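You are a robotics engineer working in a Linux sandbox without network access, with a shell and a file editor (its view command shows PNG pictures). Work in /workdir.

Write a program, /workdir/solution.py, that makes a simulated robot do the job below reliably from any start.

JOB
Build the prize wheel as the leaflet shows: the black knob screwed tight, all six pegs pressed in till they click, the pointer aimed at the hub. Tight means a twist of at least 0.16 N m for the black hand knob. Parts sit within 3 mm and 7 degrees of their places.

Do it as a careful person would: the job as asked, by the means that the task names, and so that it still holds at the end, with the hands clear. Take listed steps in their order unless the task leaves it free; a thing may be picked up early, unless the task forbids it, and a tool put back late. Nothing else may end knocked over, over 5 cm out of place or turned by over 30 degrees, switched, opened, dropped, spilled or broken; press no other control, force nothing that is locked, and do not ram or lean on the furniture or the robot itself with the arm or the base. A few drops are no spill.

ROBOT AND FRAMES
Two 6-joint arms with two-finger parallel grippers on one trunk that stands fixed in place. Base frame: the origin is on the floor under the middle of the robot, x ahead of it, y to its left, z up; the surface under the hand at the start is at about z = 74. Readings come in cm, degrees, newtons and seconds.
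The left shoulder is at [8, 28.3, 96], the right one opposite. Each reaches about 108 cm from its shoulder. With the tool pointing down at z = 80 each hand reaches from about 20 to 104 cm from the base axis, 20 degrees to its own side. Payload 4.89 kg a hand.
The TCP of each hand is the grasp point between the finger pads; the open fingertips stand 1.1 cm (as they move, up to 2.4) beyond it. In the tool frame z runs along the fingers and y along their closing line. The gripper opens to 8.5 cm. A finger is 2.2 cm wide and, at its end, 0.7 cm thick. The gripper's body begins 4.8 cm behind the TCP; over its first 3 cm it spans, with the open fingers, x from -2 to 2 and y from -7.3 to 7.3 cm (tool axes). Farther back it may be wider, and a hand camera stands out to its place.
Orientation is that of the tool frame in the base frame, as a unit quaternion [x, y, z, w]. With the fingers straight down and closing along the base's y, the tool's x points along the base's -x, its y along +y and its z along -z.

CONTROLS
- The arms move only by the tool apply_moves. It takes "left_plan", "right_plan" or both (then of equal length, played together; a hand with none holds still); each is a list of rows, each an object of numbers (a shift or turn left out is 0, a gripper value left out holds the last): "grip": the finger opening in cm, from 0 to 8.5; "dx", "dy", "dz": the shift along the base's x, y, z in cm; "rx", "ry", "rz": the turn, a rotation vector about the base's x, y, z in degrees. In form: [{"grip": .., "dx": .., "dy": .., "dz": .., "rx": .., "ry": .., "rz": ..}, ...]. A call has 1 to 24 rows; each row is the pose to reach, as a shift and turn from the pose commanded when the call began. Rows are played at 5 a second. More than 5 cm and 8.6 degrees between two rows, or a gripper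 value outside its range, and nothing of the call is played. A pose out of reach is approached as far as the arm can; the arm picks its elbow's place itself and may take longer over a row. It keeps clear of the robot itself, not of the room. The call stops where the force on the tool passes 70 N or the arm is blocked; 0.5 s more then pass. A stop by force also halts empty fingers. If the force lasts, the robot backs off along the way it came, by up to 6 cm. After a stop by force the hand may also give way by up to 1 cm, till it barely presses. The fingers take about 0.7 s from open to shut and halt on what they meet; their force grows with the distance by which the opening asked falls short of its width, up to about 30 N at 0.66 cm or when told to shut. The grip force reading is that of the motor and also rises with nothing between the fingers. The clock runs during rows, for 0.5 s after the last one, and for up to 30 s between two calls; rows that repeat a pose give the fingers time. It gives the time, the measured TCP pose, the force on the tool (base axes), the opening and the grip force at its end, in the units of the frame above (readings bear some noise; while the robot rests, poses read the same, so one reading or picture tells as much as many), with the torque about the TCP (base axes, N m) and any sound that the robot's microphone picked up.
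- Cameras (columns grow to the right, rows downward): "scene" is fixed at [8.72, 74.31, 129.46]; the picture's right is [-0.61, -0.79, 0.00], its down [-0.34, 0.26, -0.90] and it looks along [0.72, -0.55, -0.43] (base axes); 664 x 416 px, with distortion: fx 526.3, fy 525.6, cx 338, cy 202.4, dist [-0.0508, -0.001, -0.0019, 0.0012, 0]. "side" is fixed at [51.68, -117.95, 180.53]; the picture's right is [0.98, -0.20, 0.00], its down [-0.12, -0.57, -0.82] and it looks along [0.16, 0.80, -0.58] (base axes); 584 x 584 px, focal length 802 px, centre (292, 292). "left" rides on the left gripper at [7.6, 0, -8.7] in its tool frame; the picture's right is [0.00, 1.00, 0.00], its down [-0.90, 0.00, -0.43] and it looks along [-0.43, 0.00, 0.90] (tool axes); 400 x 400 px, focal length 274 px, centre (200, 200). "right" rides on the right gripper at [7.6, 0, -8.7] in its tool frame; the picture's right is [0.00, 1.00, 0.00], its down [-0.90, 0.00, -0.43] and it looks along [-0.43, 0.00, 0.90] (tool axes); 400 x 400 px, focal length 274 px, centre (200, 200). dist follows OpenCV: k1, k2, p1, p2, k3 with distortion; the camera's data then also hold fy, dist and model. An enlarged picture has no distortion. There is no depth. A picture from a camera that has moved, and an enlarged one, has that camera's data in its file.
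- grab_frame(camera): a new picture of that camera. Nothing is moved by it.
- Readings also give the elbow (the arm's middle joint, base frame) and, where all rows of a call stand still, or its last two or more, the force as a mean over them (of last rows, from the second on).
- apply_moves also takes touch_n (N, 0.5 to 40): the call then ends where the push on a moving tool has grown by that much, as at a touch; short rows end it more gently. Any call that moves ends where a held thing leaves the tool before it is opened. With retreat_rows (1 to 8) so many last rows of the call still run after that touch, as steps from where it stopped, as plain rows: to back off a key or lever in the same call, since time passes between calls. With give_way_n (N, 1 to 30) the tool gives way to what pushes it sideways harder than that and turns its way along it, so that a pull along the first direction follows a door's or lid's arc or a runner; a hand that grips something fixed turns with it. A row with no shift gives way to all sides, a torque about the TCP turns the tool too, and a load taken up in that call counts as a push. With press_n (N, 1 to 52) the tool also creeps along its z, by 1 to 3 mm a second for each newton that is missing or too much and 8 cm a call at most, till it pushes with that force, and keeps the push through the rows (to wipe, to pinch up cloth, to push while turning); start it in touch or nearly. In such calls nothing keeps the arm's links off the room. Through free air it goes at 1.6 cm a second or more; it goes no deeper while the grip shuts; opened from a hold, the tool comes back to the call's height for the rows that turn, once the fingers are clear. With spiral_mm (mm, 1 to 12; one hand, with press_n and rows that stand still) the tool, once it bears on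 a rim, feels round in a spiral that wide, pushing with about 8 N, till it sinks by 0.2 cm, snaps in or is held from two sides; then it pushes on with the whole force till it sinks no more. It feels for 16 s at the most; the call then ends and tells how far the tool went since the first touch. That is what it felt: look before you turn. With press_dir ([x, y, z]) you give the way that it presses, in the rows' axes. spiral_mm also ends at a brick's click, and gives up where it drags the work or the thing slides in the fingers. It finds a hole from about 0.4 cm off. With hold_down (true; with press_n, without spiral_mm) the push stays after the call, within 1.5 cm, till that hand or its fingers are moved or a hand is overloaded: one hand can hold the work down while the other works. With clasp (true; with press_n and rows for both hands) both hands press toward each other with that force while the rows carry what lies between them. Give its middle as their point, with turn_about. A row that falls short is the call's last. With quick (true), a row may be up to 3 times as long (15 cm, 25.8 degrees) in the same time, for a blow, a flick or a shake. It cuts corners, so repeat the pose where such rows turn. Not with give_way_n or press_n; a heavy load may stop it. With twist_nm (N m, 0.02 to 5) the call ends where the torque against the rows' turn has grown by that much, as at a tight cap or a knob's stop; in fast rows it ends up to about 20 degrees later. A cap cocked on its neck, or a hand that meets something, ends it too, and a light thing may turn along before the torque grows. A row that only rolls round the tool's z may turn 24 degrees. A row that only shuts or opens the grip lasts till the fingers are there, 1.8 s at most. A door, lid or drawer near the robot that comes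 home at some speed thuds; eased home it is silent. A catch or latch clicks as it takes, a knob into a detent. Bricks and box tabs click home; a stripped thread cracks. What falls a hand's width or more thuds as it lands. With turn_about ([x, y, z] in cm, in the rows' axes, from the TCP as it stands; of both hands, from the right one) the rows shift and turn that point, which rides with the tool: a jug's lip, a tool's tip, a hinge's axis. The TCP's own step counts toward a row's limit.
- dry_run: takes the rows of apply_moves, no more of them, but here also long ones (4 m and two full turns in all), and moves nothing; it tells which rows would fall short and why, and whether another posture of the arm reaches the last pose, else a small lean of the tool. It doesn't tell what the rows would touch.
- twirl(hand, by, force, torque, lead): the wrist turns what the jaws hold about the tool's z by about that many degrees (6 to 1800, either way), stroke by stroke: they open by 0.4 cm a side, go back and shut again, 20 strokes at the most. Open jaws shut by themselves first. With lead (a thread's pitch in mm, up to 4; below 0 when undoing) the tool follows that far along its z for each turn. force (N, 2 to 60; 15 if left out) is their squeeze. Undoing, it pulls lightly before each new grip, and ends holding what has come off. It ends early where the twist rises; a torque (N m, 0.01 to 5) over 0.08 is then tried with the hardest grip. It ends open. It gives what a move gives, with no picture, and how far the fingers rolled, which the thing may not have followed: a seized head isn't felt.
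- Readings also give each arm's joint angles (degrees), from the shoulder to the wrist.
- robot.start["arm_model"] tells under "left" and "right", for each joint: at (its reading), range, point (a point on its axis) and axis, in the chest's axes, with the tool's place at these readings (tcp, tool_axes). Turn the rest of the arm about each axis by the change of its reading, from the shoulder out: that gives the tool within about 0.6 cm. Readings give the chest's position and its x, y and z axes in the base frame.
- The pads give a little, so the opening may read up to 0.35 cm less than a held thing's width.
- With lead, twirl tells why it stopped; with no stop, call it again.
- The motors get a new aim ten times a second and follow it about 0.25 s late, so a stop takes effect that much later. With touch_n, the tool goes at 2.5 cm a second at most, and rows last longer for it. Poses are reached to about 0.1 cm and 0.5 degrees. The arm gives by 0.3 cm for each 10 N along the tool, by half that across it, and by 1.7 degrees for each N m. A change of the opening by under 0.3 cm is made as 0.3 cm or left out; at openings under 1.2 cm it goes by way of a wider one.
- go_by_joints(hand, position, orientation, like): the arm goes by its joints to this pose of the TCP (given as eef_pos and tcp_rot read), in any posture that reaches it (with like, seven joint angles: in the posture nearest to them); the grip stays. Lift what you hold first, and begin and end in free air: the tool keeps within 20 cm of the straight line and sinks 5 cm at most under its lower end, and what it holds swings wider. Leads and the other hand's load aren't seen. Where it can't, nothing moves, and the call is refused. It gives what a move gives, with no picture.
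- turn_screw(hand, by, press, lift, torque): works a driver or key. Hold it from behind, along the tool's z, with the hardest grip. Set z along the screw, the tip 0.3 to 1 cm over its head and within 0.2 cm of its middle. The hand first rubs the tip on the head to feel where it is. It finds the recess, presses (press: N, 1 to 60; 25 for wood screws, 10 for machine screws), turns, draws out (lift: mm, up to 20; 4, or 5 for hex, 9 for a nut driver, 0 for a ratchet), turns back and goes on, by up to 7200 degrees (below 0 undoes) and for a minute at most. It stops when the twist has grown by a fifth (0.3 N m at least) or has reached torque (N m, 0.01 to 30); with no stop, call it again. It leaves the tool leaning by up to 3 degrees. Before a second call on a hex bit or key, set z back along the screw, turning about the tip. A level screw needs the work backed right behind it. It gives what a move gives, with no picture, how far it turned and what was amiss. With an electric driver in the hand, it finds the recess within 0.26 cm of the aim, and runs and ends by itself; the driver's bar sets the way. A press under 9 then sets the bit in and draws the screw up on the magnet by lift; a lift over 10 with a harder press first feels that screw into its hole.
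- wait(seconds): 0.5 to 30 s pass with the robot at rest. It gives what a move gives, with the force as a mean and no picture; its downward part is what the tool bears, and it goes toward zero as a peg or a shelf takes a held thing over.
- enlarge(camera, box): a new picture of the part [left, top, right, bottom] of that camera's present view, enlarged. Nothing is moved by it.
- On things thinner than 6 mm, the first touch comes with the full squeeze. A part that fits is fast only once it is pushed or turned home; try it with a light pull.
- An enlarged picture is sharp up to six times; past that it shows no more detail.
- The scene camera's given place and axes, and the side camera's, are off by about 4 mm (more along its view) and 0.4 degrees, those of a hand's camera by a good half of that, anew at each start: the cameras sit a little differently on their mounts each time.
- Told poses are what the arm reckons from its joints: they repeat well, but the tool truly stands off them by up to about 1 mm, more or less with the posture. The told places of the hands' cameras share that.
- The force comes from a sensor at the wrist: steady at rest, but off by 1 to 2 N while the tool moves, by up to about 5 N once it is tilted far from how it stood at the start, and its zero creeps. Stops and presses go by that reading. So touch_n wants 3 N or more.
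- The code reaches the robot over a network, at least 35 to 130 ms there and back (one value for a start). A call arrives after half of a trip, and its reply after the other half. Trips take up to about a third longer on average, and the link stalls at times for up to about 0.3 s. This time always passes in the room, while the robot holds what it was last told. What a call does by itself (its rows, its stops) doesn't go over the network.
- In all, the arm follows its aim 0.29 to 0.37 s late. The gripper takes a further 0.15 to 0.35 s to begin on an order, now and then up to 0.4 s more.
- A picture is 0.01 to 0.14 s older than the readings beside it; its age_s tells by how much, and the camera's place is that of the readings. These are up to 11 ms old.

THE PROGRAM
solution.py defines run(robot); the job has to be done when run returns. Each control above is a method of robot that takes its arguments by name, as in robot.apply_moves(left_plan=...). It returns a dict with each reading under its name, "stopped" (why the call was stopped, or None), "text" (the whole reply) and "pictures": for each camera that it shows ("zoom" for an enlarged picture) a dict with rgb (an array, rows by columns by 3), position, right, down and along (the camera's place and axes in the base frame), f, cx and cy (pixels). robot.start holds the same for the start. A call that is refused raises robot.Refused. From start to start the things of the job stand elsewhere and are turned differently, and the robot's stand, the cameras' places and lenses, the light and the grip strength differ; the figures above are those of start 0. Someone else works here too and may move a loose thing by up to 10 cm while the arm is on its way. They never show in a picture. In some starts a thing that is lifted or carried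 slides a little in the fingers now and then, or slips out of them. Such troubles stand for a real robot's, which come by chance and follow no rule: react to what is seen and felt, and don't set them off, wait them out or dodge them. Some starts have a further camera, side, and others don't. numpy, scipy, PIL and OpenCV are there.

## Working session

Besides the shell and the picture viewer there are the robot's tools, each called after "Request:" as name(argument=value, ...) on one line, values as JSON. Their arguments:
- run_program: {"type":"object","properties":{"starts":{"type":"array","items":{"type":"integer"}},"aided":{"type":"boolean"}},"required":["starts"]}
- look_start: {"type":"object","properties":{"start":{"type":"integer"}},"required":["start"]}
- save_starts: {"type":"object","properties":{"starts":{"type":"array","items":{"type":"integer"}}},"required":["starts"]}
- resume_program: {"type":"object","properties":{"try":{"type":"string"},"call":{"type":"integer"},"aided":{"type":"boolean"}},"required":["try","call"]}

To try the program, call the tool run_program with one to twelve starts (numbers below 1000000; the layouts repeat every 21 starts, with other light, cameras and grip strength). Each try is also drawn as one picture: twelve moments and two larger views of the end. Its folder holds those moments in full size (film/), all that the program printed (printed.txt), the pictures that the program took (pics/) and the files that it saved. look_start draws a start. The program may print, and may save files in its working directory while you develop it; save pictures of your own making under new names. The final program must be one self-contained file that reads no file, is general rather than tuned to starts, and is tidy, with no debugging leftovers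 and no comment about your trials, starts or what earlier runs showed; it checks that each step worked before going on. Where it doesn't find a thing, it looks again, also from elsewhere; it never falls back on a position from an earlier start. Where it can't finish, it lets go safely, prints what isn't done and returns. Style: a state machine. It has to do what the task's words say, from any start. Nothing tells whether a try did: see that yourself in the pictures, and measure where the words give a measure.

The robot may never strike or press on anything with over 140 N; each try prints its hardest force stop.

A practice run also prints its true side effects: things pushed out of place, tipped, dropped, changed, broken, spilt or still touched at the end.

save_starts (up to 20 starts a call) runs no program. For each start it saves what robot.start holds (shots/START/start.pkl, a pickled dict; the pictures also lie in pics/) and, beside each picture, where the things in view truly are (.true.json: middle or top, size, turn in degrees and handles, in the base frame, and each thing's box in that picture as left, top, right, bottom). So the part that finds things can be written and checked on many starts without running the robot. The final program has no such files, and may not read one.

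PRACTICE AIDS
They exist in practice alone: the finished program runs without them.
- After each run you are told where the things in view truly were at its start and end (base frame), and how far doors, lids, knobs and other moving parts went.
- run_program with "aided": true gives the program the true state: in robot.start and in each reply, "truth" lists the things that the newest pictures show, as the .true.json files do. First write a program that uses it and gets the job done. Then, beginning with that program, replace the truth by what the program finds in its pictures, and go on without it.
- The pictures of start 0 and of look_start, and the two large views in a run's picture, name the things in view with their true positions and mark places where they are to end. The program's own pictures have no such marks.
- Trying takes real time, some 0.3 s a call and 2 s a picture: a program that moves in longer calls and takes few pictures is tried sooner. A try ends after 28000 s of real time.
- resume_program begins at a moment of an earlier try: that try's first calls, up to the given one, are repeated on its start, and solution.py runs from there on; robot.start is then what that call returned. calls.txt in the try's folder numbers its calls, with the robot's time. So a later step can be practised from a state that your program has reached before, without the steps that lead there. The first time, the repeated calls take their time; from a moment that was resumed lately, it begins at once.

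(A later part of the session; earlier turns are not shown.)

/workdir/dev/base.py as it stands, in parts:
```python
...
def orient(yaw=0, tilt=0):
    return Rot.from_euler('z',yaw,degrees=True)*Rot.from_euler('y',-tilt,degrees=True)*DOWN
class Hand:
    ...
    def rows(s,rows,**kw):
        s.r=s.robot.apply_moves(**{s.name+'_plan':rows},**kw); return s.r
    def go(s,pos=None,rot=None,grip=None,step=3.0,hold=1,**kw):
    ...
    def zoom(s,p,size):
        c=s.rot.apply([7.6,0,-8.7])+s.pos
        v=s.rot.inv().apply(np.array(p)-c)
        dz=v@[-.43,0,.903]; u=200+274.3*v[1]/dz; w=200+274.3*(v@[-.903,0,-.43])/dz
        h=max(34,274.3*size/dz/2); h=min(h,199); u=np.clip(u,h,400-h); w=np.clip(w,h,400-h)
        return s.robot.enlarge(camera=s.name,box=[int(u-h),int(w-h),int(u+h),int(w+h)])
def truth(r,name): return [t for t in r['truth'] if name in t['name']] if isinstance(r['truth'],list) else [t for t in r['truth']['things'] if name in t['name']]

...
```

View /workdir/dev/b.png

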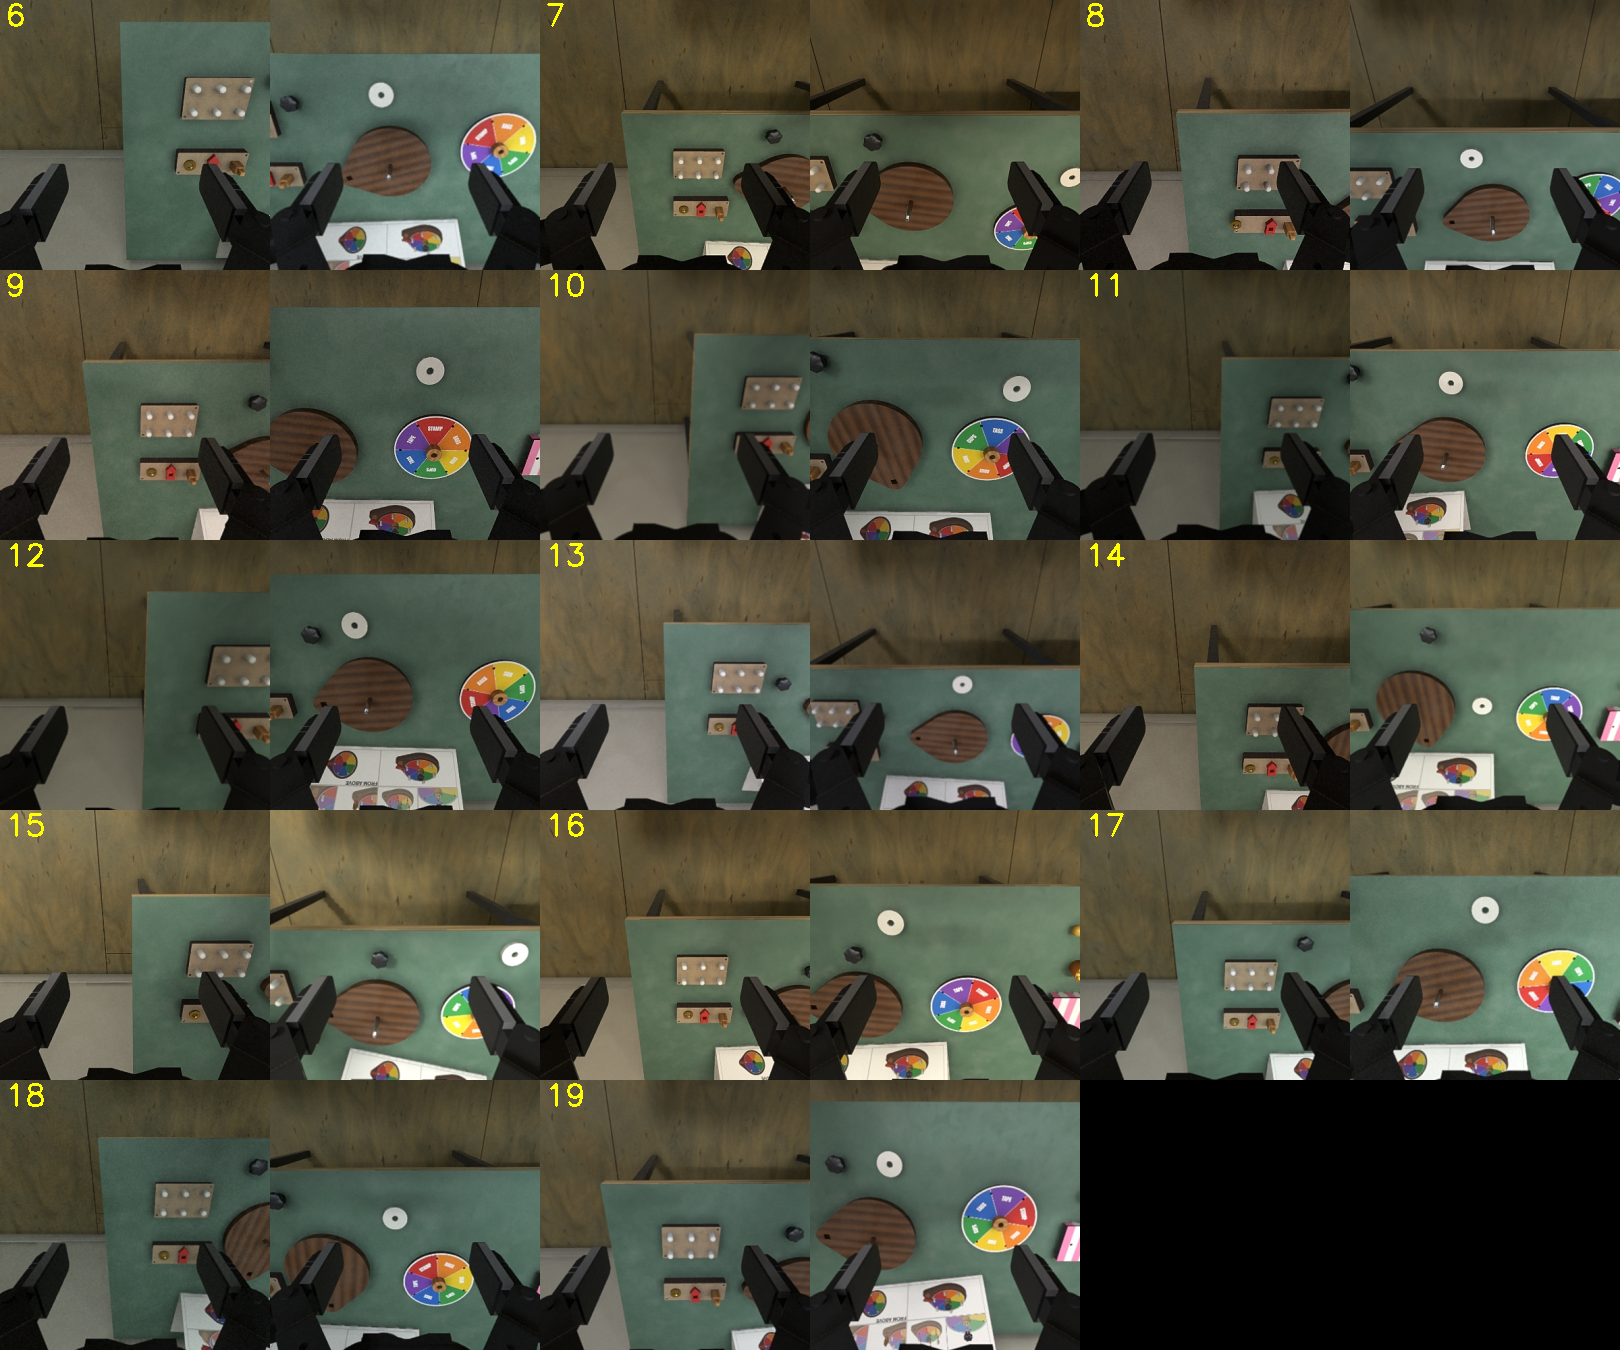

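```bash
cd /workdir; cat dev/base.py > solution.py; cat >> solution.py <<'E'
def run(robot):
    L=Hand(robot,'left'); R=Hand(robot,'right')
    T=lambda n:[np.array(t['centre']) for t in truth(robot.start,n)]
    log=[]
    rng=np.random.default_rng(0)
    def tour(H,p,size,tag,poses):
        cp,cr=H.pos,H.rot
        for pos,rot in poses:
            d=pos-cp; w=(rot*cr.inv()).as_rotvec(degrees=True)
            n=int(max(1,np.ceil(np.linalg.norm(d)/3),np.ceil(np.linalg.norm(w)/8)))
            H.rows([dict(zip(('dx','dy','dz','rx','ry','rz'),map(float,np.r_[d,w]*min(i,n)/n))) for i in range(1,min(n+1,24)+1)])
            cp,cr=pos,rot
            a=H.pos; H.r=robot.wait(seconds=0.5)
            r=H.zoom(p,size)
            z=r['pictures']['zoom']
            log.append(dict(tag=tag,hand=H.name,cmd=pos,cmdq=rot.as_quat(),pos=H.pos,quat=H.rot.as_quat(),pic=z,truth=p))
            off=z['position']-H.pos-rot.apply([7.57,0,-8.65])
            print(tag,(a-pos).round(2),(H.pos-pos).round(2),(H.rot*rot.inv()).as_rotvec(degrees=True).round(2),'cam-tcp',off.round(2),'cam-cmd',(off+H.pos-pos).round(2))
    def poses(p,n):
        out=[(p+[0,0,8],orient(0))]+[(p+[0,0,4.5],orient(y)) for y in (0,45,90,0,-45,-90,0)]
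        for i in range(n):
            out.append((p+[rng.uniform(-1.5,1.5),rng.uniform(-1.5,1.5),rng.uniform(4.5,9)],orient(rng.uniform(-70,70),rng.uniform(-10,25))))
        return out
    d=T('disc')[0]; tour(L,d,7.5,'disc',poses(d,10))
    L.go([60,40,100],orient(0))
    d=T('washer')[0]; tour(R,d,5,'washer',poses(d,10))
    pickle.dump(log,open('log.pkl','wb'))
E
```

```text
(no output)
```

Request:
run_program(starts=[4], aided=true)

```text
start 4: the program ran to its end; ended at 132 s after 109 calls; force stops 0; side effects: none; picture: runs/005_start4/film.png
truly, at the start (base frame, cm): walnut wheel base middle [82.7, 9.7, 77.6], turned -100.0 degrees; white bearing disc middle [60.6, 33.4, 74.4], turned 18.0 degrees; rainbow wheel middle [77.6, 39.0, 75.4], turned -11.0 degrees; thick brass washer middle [83.5, -21.5, 76.3], turned -90.0 degrees; square pointer post middle [83.5, -11.3, 77.3], turned -90.0 degrees; red pointer middle [83.1, -16.5, 76.6], turned 0.0 degrees; white wheel peg middle [66.2, -13.4, 76.2], turned -90.0 degrees; white wheel peg middle [70.8, -13.4, 76.2], turned -90.0 degrees; white wheel peg middle [66.2, -18.0, 76.2], turned -90.0 degrees; white wheel peg middle [70.8, -18.0, 76.2], turned -90.0 degrees; white wheel peg middle [66.2, -22.6, 76.2], turned -90.0 degrees; white wheel peg middle [70.8, -22.6, 76.2], turned -90.0 degrees; black hand knob middle [64.2, 1.5, 75.3], turned -34.0 degrees
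truly, at the end (base frame, cm): walnut wheel base middle [82.7, 9.7, 77.6], turned -100.0 degrees; white bearing disc middle [60.6, 33.4, 74.4], turned 18.0 degrees; rainbow wheel middle [77.6, 39.0, 75.4], turned -11.0 degrees; thick brass washer middle [83.5, -21.5, 76.3], turned -90.0 degrees; square pointer post middle [83.5, -11.3, 77.3], turned -90.0 degrees; red pointer middle [83.1, -16.5, 76.6], turned 0.0 degrees; white wheel peg middle [66.2, -13.4, 76.2], turned -90.0 degrees; white wheel peg middle [70.8, -13.4, 76.2], turned -90.0 degrees; white wheel peg middle [66.2, -18.0, 76.2], turned -90.0 degrees; white wheel peg middle [70.8, -18.0, 76.2], turned -90.0 degrees; white wheel peg middle [66.2, -22.6, 76.2], turned -90.0 degrees; white wheel peg middle [70.8, -22.6, 76.2], turned -90.0 degrees; black hand knob middle [64.2, 1.5, 75.3], turned -34.0 degrees; gold ball finial middle [63.5, 57.0, 75.1], turned -90.0 degrees; orange candy cup middle [72.5, 60.0, 75.7], turned -90.0 degrees; gold ball finial middle [63.5, 62.5, 75.1], turned -90.0 degrees
.02 -0.03 -0.  ] [ 0.02 -0.03 -0.  ] [-0.01 -0.01 -0.1 ] cam-tcp [0.02 0.1  0.  ] cam-cmd [ 0.04  0.07 -0.  ]
disc [ 0.02  0.   -0.02] [ 0.02  0.   -0.01] [ 0.1  -0.29  0.08] cam-tcp [-0.03  0.05 -0.02] cam-cmd [-0.02  0.05 -0.04]
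disc [ 0.05 -0.04 -0.02] [ 0.05 -0.03 -0.02] [ 0.05 -0.13 -0.02] cam-tcp [-0.    0.1   0.03] cam-cmd [0.05 0.07 0.01]
washer [-0.03  0.04 -0.05] [-0.04  0.02 -0.04] [ 0.    0.   -0.11] cam-tcp [0.   0.   0.01] cam-cmd [-0.04  0.02 -0.03]
washer [0.01 0.01 0.05] [0.01 0.   0.05] [ 0.    0.   -0.11] cam-tcp [-0.04  0.02 -0.02] cam-cmd [-0.03  0.02  0.03]
washer [0.01 0.   0.05] [0.01 0.01 0.05] [ 0.    0.   -0.08] cam-tcp [-0.05 -0.01  0.01] cam-cmd [-0.04  0.    0.06]
washer [0.01 0.   0.05] [0.01 0.01 0.06] [0.   0.16 0.16] cam-tcp [-0.01 -0.03 -0.01] cam-cmd [ 0.   -0.02  0.05]
washer [0.02 0.01 0.06] [0.02 0.01 0.05] [ 0.   -0.11 -0.11] cam-tcp [-0.05  0.01  0.  ] cam-cmd [-0.03  0.02  0.05]
washer [0.02 0.01 0.03] [0.02 0.01 0.01] [-0.04 -0.11  0.23] cam-tcp [-0.08 -0.   -0.01] cam-cmd [-0.06  0.01  0.  ]
washer [0.01 0.01 0.02] [0.01 0.01 0.03] [-0.08  0.08 -0.  ] cam-tcp [-0.02  0.01  0.  ] cam-cmd [-0.01  0.02  0.03]
washer [0.03 0.01 0.02] [0.03 0.01 0.02] [ 0.   -0.23  0.  ] cam-tcp [-0.06 -0.05 -0.01] cam-cmd [-0.03 -0.04  0.01]
washer [-0.04  0.01 -0.01] [-0.04  0.01 -0.  ] [ 0.1  -0.03  0.05] cam-tcp [-0.01 -0.03  0.03] cam-cmd [-0.05 -0.02  0.02]
washer [-0.06 -0.02  0.03] [-0.03  0.01 -0.  ] [-0.06 -0.16  0.04] cam-tcp [-0.06 -0.   -0.02] cam-cmd [-0.09  0.01 -0.02]
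washer [0.02 0.03 0.04] [0.01 0.03 0.04] [-0.04 -0.01  0.12] cam-tcp [-0.01 -0.05  0.  ] cam-cmd [-0.   -0.02  0.04]
washer [ 0.01 -0.02  0.  ] [ 0.02 -0.01  0.  ] [-0.13 -0.13  0.1 ] cam-tcp [-0.02 -0.02 -0.03] cam-cmd [ 0.   -0.03 -0.03]
washer [-0.02  0.03 -0.01] [-0.02  0.02 -0.02] [-0.17 -0.02 -0.19] cam-tcp [-0.04  0.02  0.02] cam-cmd [-0.05  0.03 -0.  ]
washer [ 0.   -0.03 -0.02] [-0.01 -0.02  0.  ] [ 0.27 -0.19  0.2 ] cam-tcp [-0.03 -0.07 -0.06] cam-cmd [-0.03 -0.09 -0.05]
washer [ 0.06 -0.02  0.01] [ 0.06 -0.02 -0.  ] [ 0.09 -0.09  0.12] cam-tcp [-0.05 -0.05 -0.01] cam-cmd [ 0.01 -0.07 -0.01]
washer [0.02 0.02 0.02] [0.02 0.01 0.01] [-0.03 -0.06  0.16] cam-tcp [-0.07  0.01  0.  ] cam-cmd [-0.05  0.01  0.01]
washer [-0.02 -0.02 -0.04] [-0.   -0.03 -0.03] [0.11 0.08 0.15] cam-tcp [-0.01 -0.04 -0.02] cam-cmd [-0.02 -0.07 -0.05]
washer [-0.04 -0.09  0.07] [-0.05 -0.08  0.04] [-0.04  0.09  0.11] cam-tcp [-0.   -0.01  0.02] cam-cmd [-0.06 -0.09  0.06]
```

```bash
cd /workdir; ls runs/005_start4; cat runs/005_start4/printed.txt
```

```text
calls.txt
film
film.png
log.pkl
pics
printed.txt
solution.py
disc [-0.03  0.01 -0.04] [-0.03  0.   -0.04] [0. 0. 0.] cam-tcp [ 0.01  0.08 -0.01] cam-cmd [-0.02  0.08 -0.05]
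disc [-0.01  0.01 -0.01] [0.   0.01 0.01] [0. 0. 0.] cam-tcp [ 0.03  0.08 -0.02] cam-cmd [ 0.03  0.09 -0.01]
disc [0. 0. 0.] [-0.01  0.    0.01] [0.   0.   0.03] cam-tcp [ 0.03  0.07 -0.03] cam-cmd [ 0.02  0.07 -0.02]
disc [ 0.   -0.01  0.  ] [ 0.   -0.01  0.01] [ 0.    0.16 -0.16] cam-tcp [ 0.01  0.07 -0.01] cam-cmd [ 0.01  0.06 -0.  ]
disc [-0.02 -0.02  0.  ] [-0.02 -0.02  0.  ] [0.   0.   0.23] cam-tcp [ 0.04  0.04 -0.03] cam-cmd [ 0.02  0.02 -0.03]
disc [-0.02 -0.03 -0.01] [-0.02 -0.03  0.  ] [-0.11  0.04 -0.03] cam-tcp [ 0.04  0.11 -0.03] cam-cmd [ 0.02  0.08 -0.03]
disc [-0.01 -0.04  0.  ] [-0.01 -0.04  0.  ] [-0.    0.16 -0.  ] cam-tcp [ 0.02  0.07 -0.04] cam-cmd [ 0.01  0.03 -0.04]
disc [ 0.    0.   -0.01] [ 0.    0.   -0.01] [ 0.   -0.11 -0.11] cam-tcp [ 0.    0.09 -0.01] cam-cmd [ 0.    0.09 -0.02]
disc [-0.01  0.   -0.  ] [-0.01  0.01 -0.  ] [ 0.01 -0.24  0.12] cam-tcp [-0.02  0.06 -0.01] cam-cmd [-0.03  0.07 -0.01]
disc [ 0.03 -0.02  0.04] [ 0.02 -0.01  0.03] [-0.03  0.08 -0.15] cam-tcp [0.03 0.1  0.01] cam-cmd [0.05 0.09 0.03]
disc [-0.04  0.02 -0.02] [-0.04  0.02 -0.02] [-0.02  0.    0.1 ] cam-tcp [ 0.03  0.07 -0.01] cam-cmd [-0.01  0.09 -0.02]
disc [ 0.05  0.02 -0.01] [ 0.05  0.01 -0.02] [-0.05 -0.27 -0.  ] cam-tcp [-0.03  0.06 -0.04] cam-cmd [ 0.02  0.07 -0.05]
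disc [0.02 0.02 0.  ] [0.01 0.02 0.  ] [0.1  0.01 0.13] cam-tcp [ 0.02  0.08 -0.01] cam-cmd [ 0.03  0.1  -0.01]
disc [-0.01 -0.    0.01] [-0.01 -0.01 -0.  ] [ 0.12 -0.05  0.09] cam-tcp [ 0.03  0.05 -0.02] cam-cmd [ 0.01  0.04 -0.03]
disc [ 0.02 -0.04 -0.02] [ 0.02 -0.03 -0.02] [-0.22  0.11  0.04] cam-tcp [0.05 0.12 0.07] cam-cmd [0.07 0.09 0.05]
disc [ 0.02 -0.03 -0.  ] [ 0.02 -0.03 -0.  ] [-0.01 -0.01 -0.1 ] cam-tcp [0.02 0.1  0.  ] cam-cmd [ 0.04  0.07 -0.  ]
disc [ 0.02  0.   -0.02] [ 0.02  0.   -0.01] [ 0.1  -0.29  0.08] cam-tcp [-0.03  0.05 -0.02] cam-cmd [-0.02  0.05 -0.04]
disc [ 0.05 -0.04 -0.02] [ 0.05 -0.03 -0.02] [ 0.05 -0.13 -0.02] cam-tcp [-0.    0.1   0.03] cam-cmd [0.05 0.07 0.01]
washer [-0.03  0.04 -0.05] [-0.04  0.02 -0.04] [ 0.    0.   -0.11] cam-tcp [0.   0.   0.01] cam-cmd [-0.04  0.02 -0.03]
washer [0.01 0.01 0.05] [0.01 0.   0.05] [ 0.    0.   -0.11] cam-tcp [-0.04  0.02 -0.02] cam-cmd [-0.03  0.02  0.03]
washer [0.01 0.   0.05] [0.01 0.01 0.05] [ 0.    0.   -0.08] cam-tcp [-0.05 -0.01  0.01] cam-cmd [-0.04  0.    0.06]
washer [0.01 0.   0.05] [0.01 0.01 0.06] [0.   0.16 0.16] cam-tcp [-0.01 -0.03 -0.01] cam-cmd [ 0.   -0.02  0.05]
washer [0.02 0.01 0.06] [0.02 0.01 0.05] [ 0.   -0.11 -0.11] cam-tcp [-0.05  0.01  0.  ] cam-cmd [-0.03  0.02  0.05]
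washer [0.02 0.01 0.03] [0.02 0.01 0.01] [-0.04 -0.11  0.23] cam-tcp [-0.08 -0.   -0.01] cam-cmd [-0.06  0.01  0.  ]
washer [0.01 0.01 0.02] [0.01 0.01 0.03] [-0.08  0.08 -0.  ] cam-tcp [-0.02  0.01  0.  ] cam-cmd [-0.01  0.02  0.03]
washer [0.03 0.01 0.02] [0.03 0.01 0.02] [ 0.   -0.23  0.  ] cam-tcp [-0.06 -0.05 -0.01] cam-cmd [-0.03 -0.04  0.01]
washer [-0.04  0.01 -0.01] [-0.04  0.01 -0.  ] [ 0.1  -0.03  0.05] cam-tcp [-0.01 -0.03  0.03] cam-cmd [-0.05 -0.02  0.02]
washer [-0.06 -0.02  0.03] [-0.03  0.01 -0.  ] [-0.06 -0.16  0.04] cam-tcp [-0.06 -0.   -0.02] cam-cmd [-0.09  0.01 -0.02]
washer [0.02 0.03 0.04] [0.01 0.03 0.04] [-0.04 -0.01  0.12] cam-tcp [-0.01 -0.05  0.  ] cam-cmd [-0.   -0.02  0.04]
washer [ 0.01 -0.02  0.  ] [ 0.02 -0.01  0.  ] [-0.13 -0.13  0.1 ] cam-tcp [-0.02 -0.02 -0.03] cam-cmd [ 0.   -0.03 -0.03]
washer [-0.02  0.03 -0.01] [-0.02  0.02 -0.02] [-0.17 -0.02 -0.19] cam-tcp [-0.04  0.02  0.02] cam-cmd [-0.05  0.03 -0.  ]
washer [ 0.   -0.03 -0.02] [-0.01 -0.02  0.  ] [ 0.27 -0.19  0.2 ] cam-tcp [-0.03 -0.07 -0.06] cam-cmd [-0.03 -0.09 -0.05]
washer [ 0.06 -0.02  0.01] [ 0.06 -0.02 -0.  ] [ 0.09 -0.09  0.12] cam-tcp [-0.05 -0.05 -0.01] cam-cmd [ 0.01 -0.07 -0.01]
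washer [0.02 0.02 0.02] [0.02 0.01 0.01] [-0.03 -0.06  0.16] cam-tcp [-0.07  0.01  0.  ] cam-cmd [-0.05  0.01  0.01]
washer [-0.02 -0.02 -0.04] [-0.   -0.03 -0.03] [0.11 0.08 0.15] cam-tcp [-0.01 -0.04 -0.02] cam-cmd [-0.02 -0.07 -0.05]
washer [-0.04 -0.09  0.07] [-0.05 -0.08  0.04] [-0.04  0.09  0.11] cam-tcp [-0.   -0.01  0.02] cam-cmd [-0.06 -0.09  0.06]
```

```bash
cd /workdir; cat > dev/t2.py <<'E'
import pickle, json, numpy as np, glob, cv2, collections
np.set_printoptions(precision=2,suppress=True,linewidth=200)
D=collections.defaultdict(list)
def ch(c): c=np.array(c,float)+4; return np.array([np.log(c[0]/c[1]),np.log(c[2]/c[1]),np.log(c.mean())])
for i in range(20):
    s=pickle.load(open(f'/workdir/shots/{i}/start.pkl','rb'))
    for h in ('left','right'):
        p=s['pictures'][h]; im=p['rgb'].astype(float); g=(im[...,1]>im[...,0]*1.1)&(im[...,1]>35); g[300:]=0
        tab=ch(np.median(im[g],0)); D['table'].append(tab)
        def at(P):
            v=np.array(P)-p['position']; z=v@p['along']; u=p['f']*(v@p['right'])/z+p['cx']; w=p['f']*(v@p['down'])/z+p['cy']
            if not(2<u<397 and 2<w<340) or (w>225 and abs(u-200)>90): return None
            return ch(im[int(w)-1:int(w)+1,int(u)-1:int(u)+1].mean((0,1)))-tab
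        for t in json.load(open(f'/workdir/shots/{i}/pics/000_{h}.true.json'))['things']:
            c=np.array(t['centre']); c[2]=t['foot_top_z'][1]; n=t['name']; L=[]
            if 'disc' in n: L=[(n,c+[1.6,0,0])]
            if 'knob' in n: L=[(n,c)]
            if 'peg' in n: L=[(n,c-[0,0,.3]),('tray',[c[0],c[1]+1.3,75.6])]
            if 'washer' in n: L=[(n,c+[0,1.0,0]),(n,c+[0,-1.0,0])]
            if 'red' in n: L=[(n,c+[-1.1,0,0])]
            if 'post' in n: L=[(n,c-[0,0,1.5])]
            if 'base' in n: L=[(n,[c[0]-4,c[1]+k,76]) for k in (-3,0,3)]
            if 'rainbow' in n:
                L=[('sector%d'%k,[c[0]+7*np.cos(a),c[1]+7*np.sin(a),75]) for k in range(6) for a in [np.radians(t['yaw']+30+60*k)]]+[('hub',c+[0,1.2,0])]
            for n,P in L:
                v=at(P)
                if v is not None: D[n].append(v)
for k,v in D.items(): v=np.array(v); print('%22s'%k,len(v),np.median(v,0),np.percentile(v,5,0),np.percentile(v,95,0))
E
python3 dev/t2.py
```

```text
                 table 40 [-0.21 -0.16  4.53] [-0.26 -0.23  4.26] [-0.15 -0.1   4.71]
    white bearing disc 19 [0.22 0.09 0.76] [0.21 0.07 0.69] [0.24 0.11 0.86]
               sector3 14 [ 0.35 -1.04  0.56] [ 0.24 -1.22  0.49] [ 0.38 -0.47  0.65]
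               sector4 13 [ 0.75 -0.8   0.38] [ 0.66 -0.86  0.33] [ 0.78 -0.59  0.45]
               sector5 12 [1.37 0.03 0.06] [1.24 0.02 0.04] [1.4  0.06 0.19]
       black hand knob 19 [ 0.2   0.16 -0.65] [ 0.14  0.13 -0.88] [ 0.22  0.19 -0.43]
    thick brass washer 34 [ 0.47 -0.75 -0.2 ] [ 0.41 -0.96 -0.42] [ 0.52 -0.35 -0.02]
           red pointer 12 [1.32 0.05 0.03] [ 1.27  0.02 -0.27] [1.38 0.08 0.12]
       white wheel peg 101 [0.21 0.12 0.78] [0.2  0.09 0.57] [0.25 0.14 0.92]
                  tray 101 [ 0.34 -0.04  0.24] [ 0.23 -0.06  0.12] [0.36 0.1  0.66]
     walnut wheel base 33 [ 0.5  -0.1  -0.41] [ 0.46 -0.16 -0.6 ] [ 0.55 -0.07 -0.23]
               sector0 8 [0.64 0.91 0.23] [0.61 0.85 0.16] [0.66 0.92 0.24]
               sector1 7 [-0.42  0.7   0.19] [-0.46  0.68  0.12] [-0.35  0.71  0.23]
               sector2 11 [-0.54 -0.49  0.08] [-0.57 -0.51  0.  ] [-0.17 -0.18  0.36]
                   hub 7 [ 0.53 -0.36  0.29] [ 0.49 -0.39  0.24] [ 0.54 -0.28  0.38]
   square pointer post 5 [ 0.58 -0.38 -0.03] [ 0.51 -0.47 -0.16] [ 0.6  -0.24  0.23]
```

```bash
cd /workdir; cat > dev/t3.py <<'E'
import numpy as np, cv2, glob, pickle
from PIL import Image
d='runs/004_start0/pics/'
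s=pickle.load(open('shots/0/start.pkl','rb'))
def tab(h):
    im=s['pictures'][h]['rgb'].astype(float); g=(im[...,1]>im[...,0]*1.1)&(im[...,1]>35); g[300:]=0; return np.median(im[g],0)
rows=[]
for f,h in [('003','left'),('015','left'),('031','left'),('050','left'),('061','left'),('076','right'),('090','right'),('116','right'),('147','right')]:
    im=np.array(Image.open(d+f+'_zoom.png').convert('RGB')); x=np.log((cv2.GaussianBlur(im.astype(np.float32),(0,0),1.5)+4)/(tab(h)+4))
    r=x[...,0]-x[...,1]; b=x[...,2]-x[...,1]
    g=lambda v,lo,hi: cv2.applyColorMap((np.clip((v-lo)/(hi-lo),0,1)*255).astype(np.uint8),cv2.COLORMAP_TURBO)[...,::-1]
    rows.append(cv2.resize(np.vstack([im,g(r,-.1,.8),g(b,-.6,.3),g(x.mean(2),-1.6,1)]),(200,800),interpolation=cv2.INTER_AREA))
Image.fromarray(np.hstack(rows)).save('dev/a.png')
E
python3 dev/t3.py
```

```text
(no output)
```

View /workdir/dev/a.png

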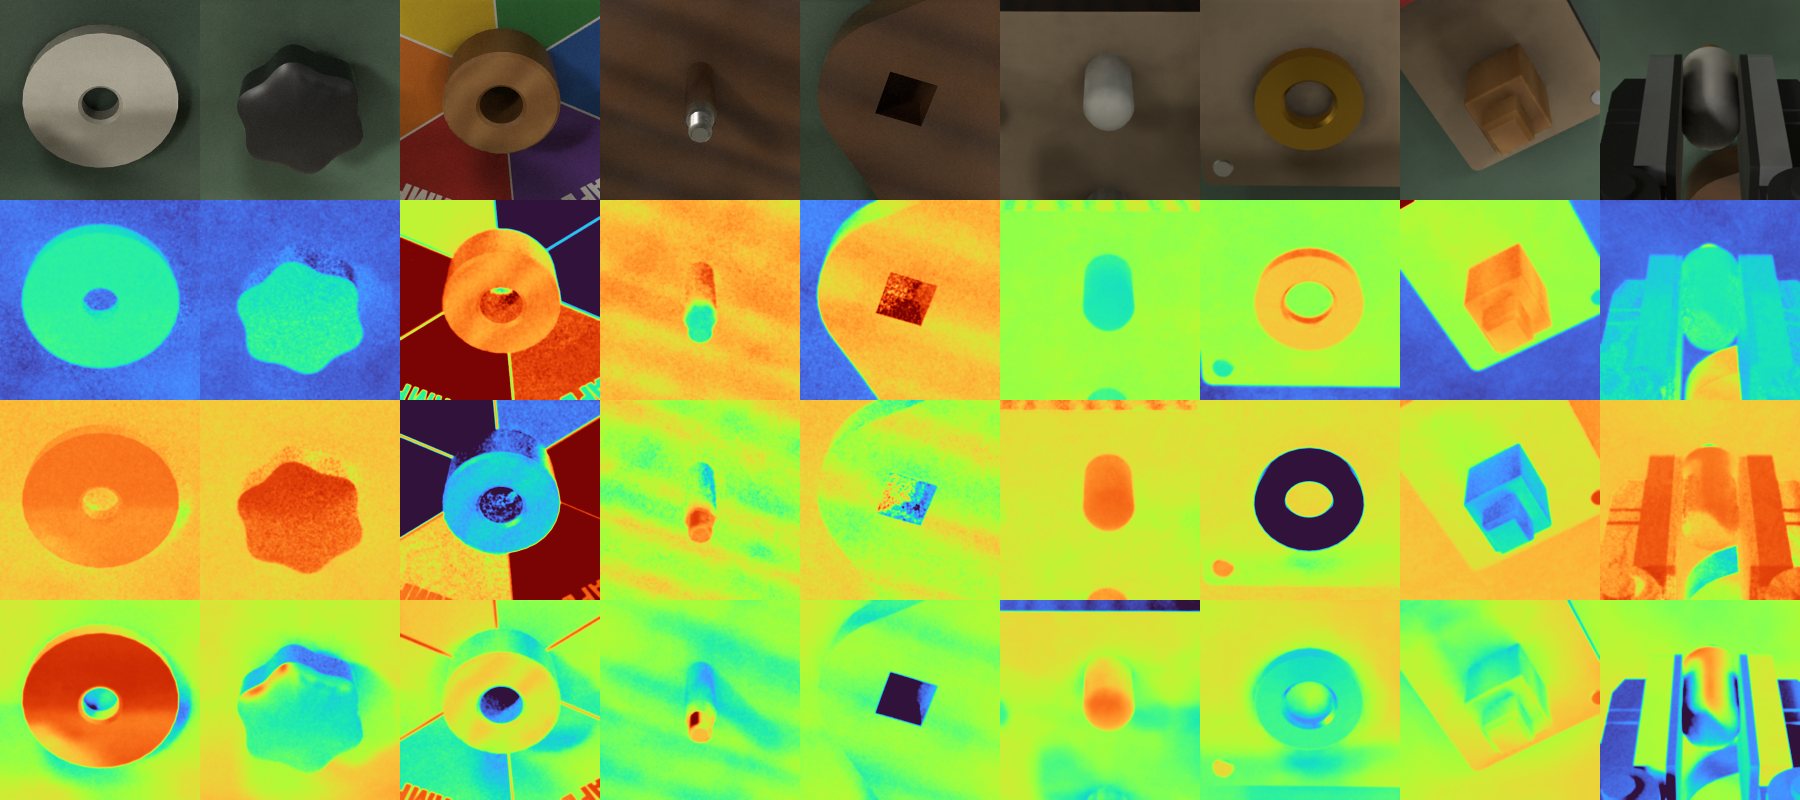

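```bash
cd /workdir; cat > dev/vis.py <<'E'
import numpy as np, cv2
from scipy.spatial.transform import Rotation
from scipy.optimize import least_squares

def frame(xyz=(0, 0, 0), yaw=0.0, turn=None):
    m = np.eye(4)
    m[:3, :3] = Rotation.from_euler('z', yaw, degrees=True).as_matrix() if turn is None else turn
    m[:3, 3] = xyz
    return m
def turned(rotvec): return Rotation.from_rotvec(rotvec, degrees=True).as_matrix()
def carry(m, pts): return np.asarray(pts, float) @ m[:3, :3].T + m[:3, 3]
inv=np.linalg.inv
def lathe(*profile, at=(0, 0), n=48):
    a = np.arange(n) * 2 * np.pi / n
    return np.vstack([np.c_[at[0] + r * np.cos(a), at[1] + r * np.sin(a), np.full(n, z)] for r, z in profile])
def prism(outline, *heights):
    return np.array([(x, y, z) for z in heights for x, y in outline], float)
def square(side): return [(side/2*a, side/2*b) for a, b in ((1,1),(-1,1),(-1,-1),(1,-1))]

class View:
    def __init__(self, pic, cloth, eye=None):
        self.rgb=pic['rgb']; self.f=pic['f']; self.c=np.array([pic['cx'],pic['cy']])
        ax=Rotation.from_matrix(np.c_[pic['right'],pic['down'],pic['along']]).as_matrix()
        self.eye=frame(pic['position'],turn=ax) if eye is None else eye
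        x=np.log((cv2.GaussianBlur(self.rgb.astype(np.float32),(0,0),1.0)+4)/(np.float32(cloth)+4))
        self.red=x[...,0]-x[...,1]; self.blue=x[...,2]-x[...,1]; self.light=x.mean(2)
    def pixels(self, cam): return cam[:,:2]/cam[:,2:]*self.f+self.c
    def project(self, pts): return self.pixels(carry(inv(self.eye),np.atleast_2d(pts)))
    def onto(self, px, z):
        d=np.c_[(np.atleast_2d(px)-self.c)/self.f,np.ones(len(np.atleast_2d(px)))]@self.eye[:3,:3].T
        return self.eye[:3,3]+d*((z-self.eye[2,3])/d[:,2:])
def near(v,r,b,sr,sb): return np.exp(-0.5*(((v.red-r)/sr)**2+((v.blue-b)/sb)**2))
def ramp(x,lo,hi): return np.clip((x-lo)/(hi-lo),0,1)
def sample(img,px):
    px=np.float32(px)-0.5
    return cv2.remap(np.float32(img),px[...,0].reshape(len(px),-1),px[...,1].reshape(len(px),-1),cv2.INTER_LINEAR,borderMode=cv2.BORDER_REPLICATE).reshape(px.shape[:-1])
def outline(pieces, view, pose, hidden=None, gap=5.0):
    mask=np.zeros(view.light.shape,np.uint8); pts=[]; nor=[]
    for p in pieces:
        px=view.pixels(carry(pose,p))
        i=cv2.convexHull(np.float32(px),returnPoints=False,clockwise=False).ravel()
        cv2.fillConvexPoly(mask,np.int32(np.round((px[i]-.5)*16)),1,shift=4)
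        j=np.roll(i,-1); e=px[j]-px[i]; ln=np.linalg.norm(e,axis=1)+1e-9; s=np.r_[0,np.cumsum(ln)]
        n=int(np.clip(s[-1]/gap,12,300)); t=(np.arange(n)+.5)*s[-1]/n; k=np.searchsorted(s,t)-1; w=((t-s[k])/ln[k])[:,None]
        pts.append(p[i[k]]*(1-w)+p[j[k]]*w); nor.append(np.c_[e[k,1],-e[k,0]]/ln[k,None])
    pts=np.vstack(pts); nor=np.vstack(nor); px=view.pixels(carry(pose,pts))
    keep=(sample(mask,px+2*nor)<.3)&(px>4).all(1)&(px<np.array(mask.shape[::-1])-4).all(1)
    if hidden is not None: keep&=sample(hidden,px)<.1
    return pts[keep],px[keep],nor[keep]
def steps(img,px,nor,reach):
    s=np.arange(-reach-3,reach+4.)
    prof=sample(img,px[:,None]+s[:,None]*nor[:,None])
    k=np.array([.25,.4,.35,0,-.35,-.4,-.25])
    st=sum(k[i]*prof[:,i:i+2*reach+1] for i in range(7))
    b=np.argmax(st*(1-.3*(s[3:-3]/reach)**2),1); i=np.arange(len(px)); c=np.clip(b,1,2*reach-1)
    lo,mid,hi=st[i,c-1],st[i,c],st[i,c+1]
    return c-reach+np.clip(.5*(lo-hi)/np.minimum(lo-2*mid+hi,-1e-6),-1,1), st[i,b]
def fit(shape,like,views,place,x0,prior,reaches=(16,10,5,3),hidden=None,draw=None):
    x=np.array(x0,float); x0=x.copy(); imgs=[like(v) for v in views]
    for reach in reaches:
        data=[]
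        for k,(v,img) in enumerate(zip(views,imgs)):
            sh=shape(x) if callable(shape) else shape
            pts,px,nor=outline(sh,v,place(x,v),None if hidden is None else hidden[k])
            off,st=steps(img,px,nor,reach)
            data.append((v,pts,px+off[:,None]*nor,nor,ramp(st,.1,.4)))
        def gaps(y): return [((v.pixels(carry(place(y,v),pts))-t)*nor).sum(1) for v,pts,t,nor,w in data]
        def res(y): return np.r_[np.concatenate([g*d[4] for g,d in zip(gaps(y),data)]),(y-x0)/prior]
        x=least_squares(res,x,loss='cauchy',f_scale=max(1,reach/4),x_scale=np.minimum(prior,1),max_nfev=12).x
    G=gaps(x); q=[float(np.mean((np.abs(g)<2)*d[4])) for g,d in zip(G,data)]
    if draw is not None:
        for v,pts,t,nor,w in data:
            im=v.rgb.copy(); px=v.pixels(carry(place(x,v),pts))
            for a,b,c in zip(px,t,w):
                if c>.3: cv2.circle(im,tuple(np.int32((b-.5)*16)),16,(255,0,0),-1,shift=4)
                cv2.circle(im,tuple(np.int32((a-.5)*16)),10,(0,255,255),-1,shift=4)
            draw.append(im)
    return x,q,G
white=lambda v: near(v,.21,.12,.09,.11)
brass=lambda v: ramp(-v.blue,.35,.8)
E
cat > dev/t4.py <<'E'
import sys; sys.path.insert(0,'dev')
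from vis import *
import pickle
np.set_printoptions(precision=3,suppress=True,linewidth=200)
log=pickle.load(open('runs/005_start4/log.pkl','rb')); s=pickle.load(open('shots/4/start.pkl','rb'))
def tab(h):
    im=s['pictures'][h]['rgb'].astype(float); g=(im[...,1]>im[...,0]*1.1)&(im[...,1]>35); g[300:]=0; return np.median(im[g],0)
al=np.array([-.4305,0,.9026]); MOUNT=frame([7.57,0,-8.65],turn=np.c_[[0,1,0],np.cross(al,[0,1,0]),al])
for tag,shape,like,z0 in (('disc',[lathe((2.6,0),(2.6,.8))],white,74),('washer',[lathe((1.4,0),(1.4,.5))],brass,76.1)):
  for mode in ('cam','tcp','tcp+camrot','cmd','mix'):
    V=[]
    for e in log:
        if e['tag']!=tag: continue
        v=View(e['pic'],tab(e['hand']))
        cr=(v.eye@inv(MOUNT))
        if mode=='cam': v.tool=cr
        if mode=='tcp': v.tool=frame(e['pos'],turn=Rotation.from_quat(e['quat']).as_matrix())
        if mode=='tcp+camrot': v.tool=frame(e['pos'],turn=cr[:3,:3])
        if mode=='cmd': v.tool=frame(e['cmd'],turn=Rotation.from_quat(e['cmdq']).as_matrix())
        if mode=='mix': v.tool=frame((e['pos']+cr[:3,3])/2,turn=cr[:3,:3])
        V.append(v); p=e['truth']
    pl=lambda x,v: inv(v.tool@frame(x[3:6])@MOUNT@frame(turn=turned(x[6:9])))@frame(x[:3])
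    x,q,G=fit(shape,like,V,pl,np.r_[p[:2],z0,np.zeros(6)],np.r_[5,5,5,[.5]*3,[.5]*3],reaches=(40,25,12,8,5))
    per=np.array([fit(shape,like,[v],lambda y,v:pl(np.r_[y,x[2:]],v),x[:2],np.r_[5,5],reaches=(8,4))[0]-x[:2] for v in V])
    print(tag,mode,x,np.mean(q),'scatter',per.std(0), 'first8',per[1:8].std(0))
    if mode=='cam':
        for sel in ([1,3,6],[1,2,5],[3,4,6],[5,6,7,2]):
            print('   ',sel,fit(shape,like,[V[i] for i in sel],pl,np.r_[p[:2],z0,np.zeros(6)],np.r_[5,5,.05,[.3]*3,[.3]*3],reaches=(40,25,12,8,5))[0])
E
python3 dev/t4.py
```

```text
disc cam [60.654 33.5   74.019 -0.054 -0.138  0.259  0.033 -0.173  0.39 ] 0.9692012916664352 scatter [0.009 0.011] first8 [0.009 0.013]
    [1, 3, 6] [60.649 33.502 74.014 -0.015 -0.186  0.289 -0.141 -0.013  0.2  ]
    [1, 2, 5] [60.681 33.508 74.005 -0.052 -0.226  0.287 -0.082  0.115 -0.03 ]
    [3, 4, 6] [60.649 33.496 74.011 -0.032 -0.209  0.276 -0.065  0.082  0.012]
    [5, 6, 7, 2] [60.658 33.506 74.006 -0.029 -0.22   0.29  -0.11   0.138  0.052]
disc tcp [60.61  33.407 74.024 -0.042 -0.183  0.262 -0.017  0.013  0.445] 0.9735416985079388 scatter [0.009 0.01 ] first8 [0.003 0.005]
disc tcp+camrot [60.619 33.411 74.015 -0.058 -0.159  0.262  0.05  -0.077  0.444] 0.9745175153372264 scatter [0.008 0.01 ] first8 [0.001 0.002]
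disc cmd [60.605 33.412 73.985 -0.031 -0.281  0.295 -0.034  0.383  0.342] 0.7624774941258369 scatter [0.032 0.026] first8 [0.012 0.022]
disc mix [60.637 33.455 74.015 -0.059 -0.148  0.26   0.052 -0.129  0.429] 0.9753248109702611 scatter [0.006 0.009] first8 [0.005 0.006]
washer cam [ 83.505 -21.425  75.955   0.08   -0.001   0.165  -0.038  -0.066  -0.094] 0.8120243416212776 scatter [0.012 0.014] first8 [0.01  0.018]
    [1, 3, 6] [ 83.511 -21.427  76.102  -0.005   0.011  -0.047   0.336  -0.125  -0.015]
    [1, 2, 5] [ 83.501 -21.4    76.101   0.009   0.039  -0.016   0.256  -0.147  -0.022]
    [3, 4, 6] [ 83.513 -21.428  76.106  -0.017   0.015  -0.051   0.384  -0.138  -0.06 ]
    [5, 6, 7, 2] [ 83.509 -21.422  76.095  -0.172   0.046  -0.177   1.155  -0.196   0.052]
washer tcp [ 83.502 -21.42   75.983   0.128   0.003   0.176  -0.242  -0.043   0.048] 0.7767437110681169 scatter [0.016 0.012] first8 [0.005 0.006]
washer tcp+camrot [ 83.511 -21.417  75.988   0.119   0.022   0.166  -0.207  -0.11    0.042] 0.8189768850996804 scatter [0.014 0.009] first8 [0.004 0.004]
washer cmd [ 83.499 -21.434  76.153   0.033  -0.008  -0.111   0.178  -0.024  -0.237] 0.711212002094368 scatter [0.027 0.017] first8 [0.009 0.004]
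washer mix [ 83.507 -21.421  75.978   0.101   0.013   0.163  -0.135  -0.096  -0.016] 0.8410689921133545 scatter [0.011 0.008] first8 [0.006 0.01 ]
```

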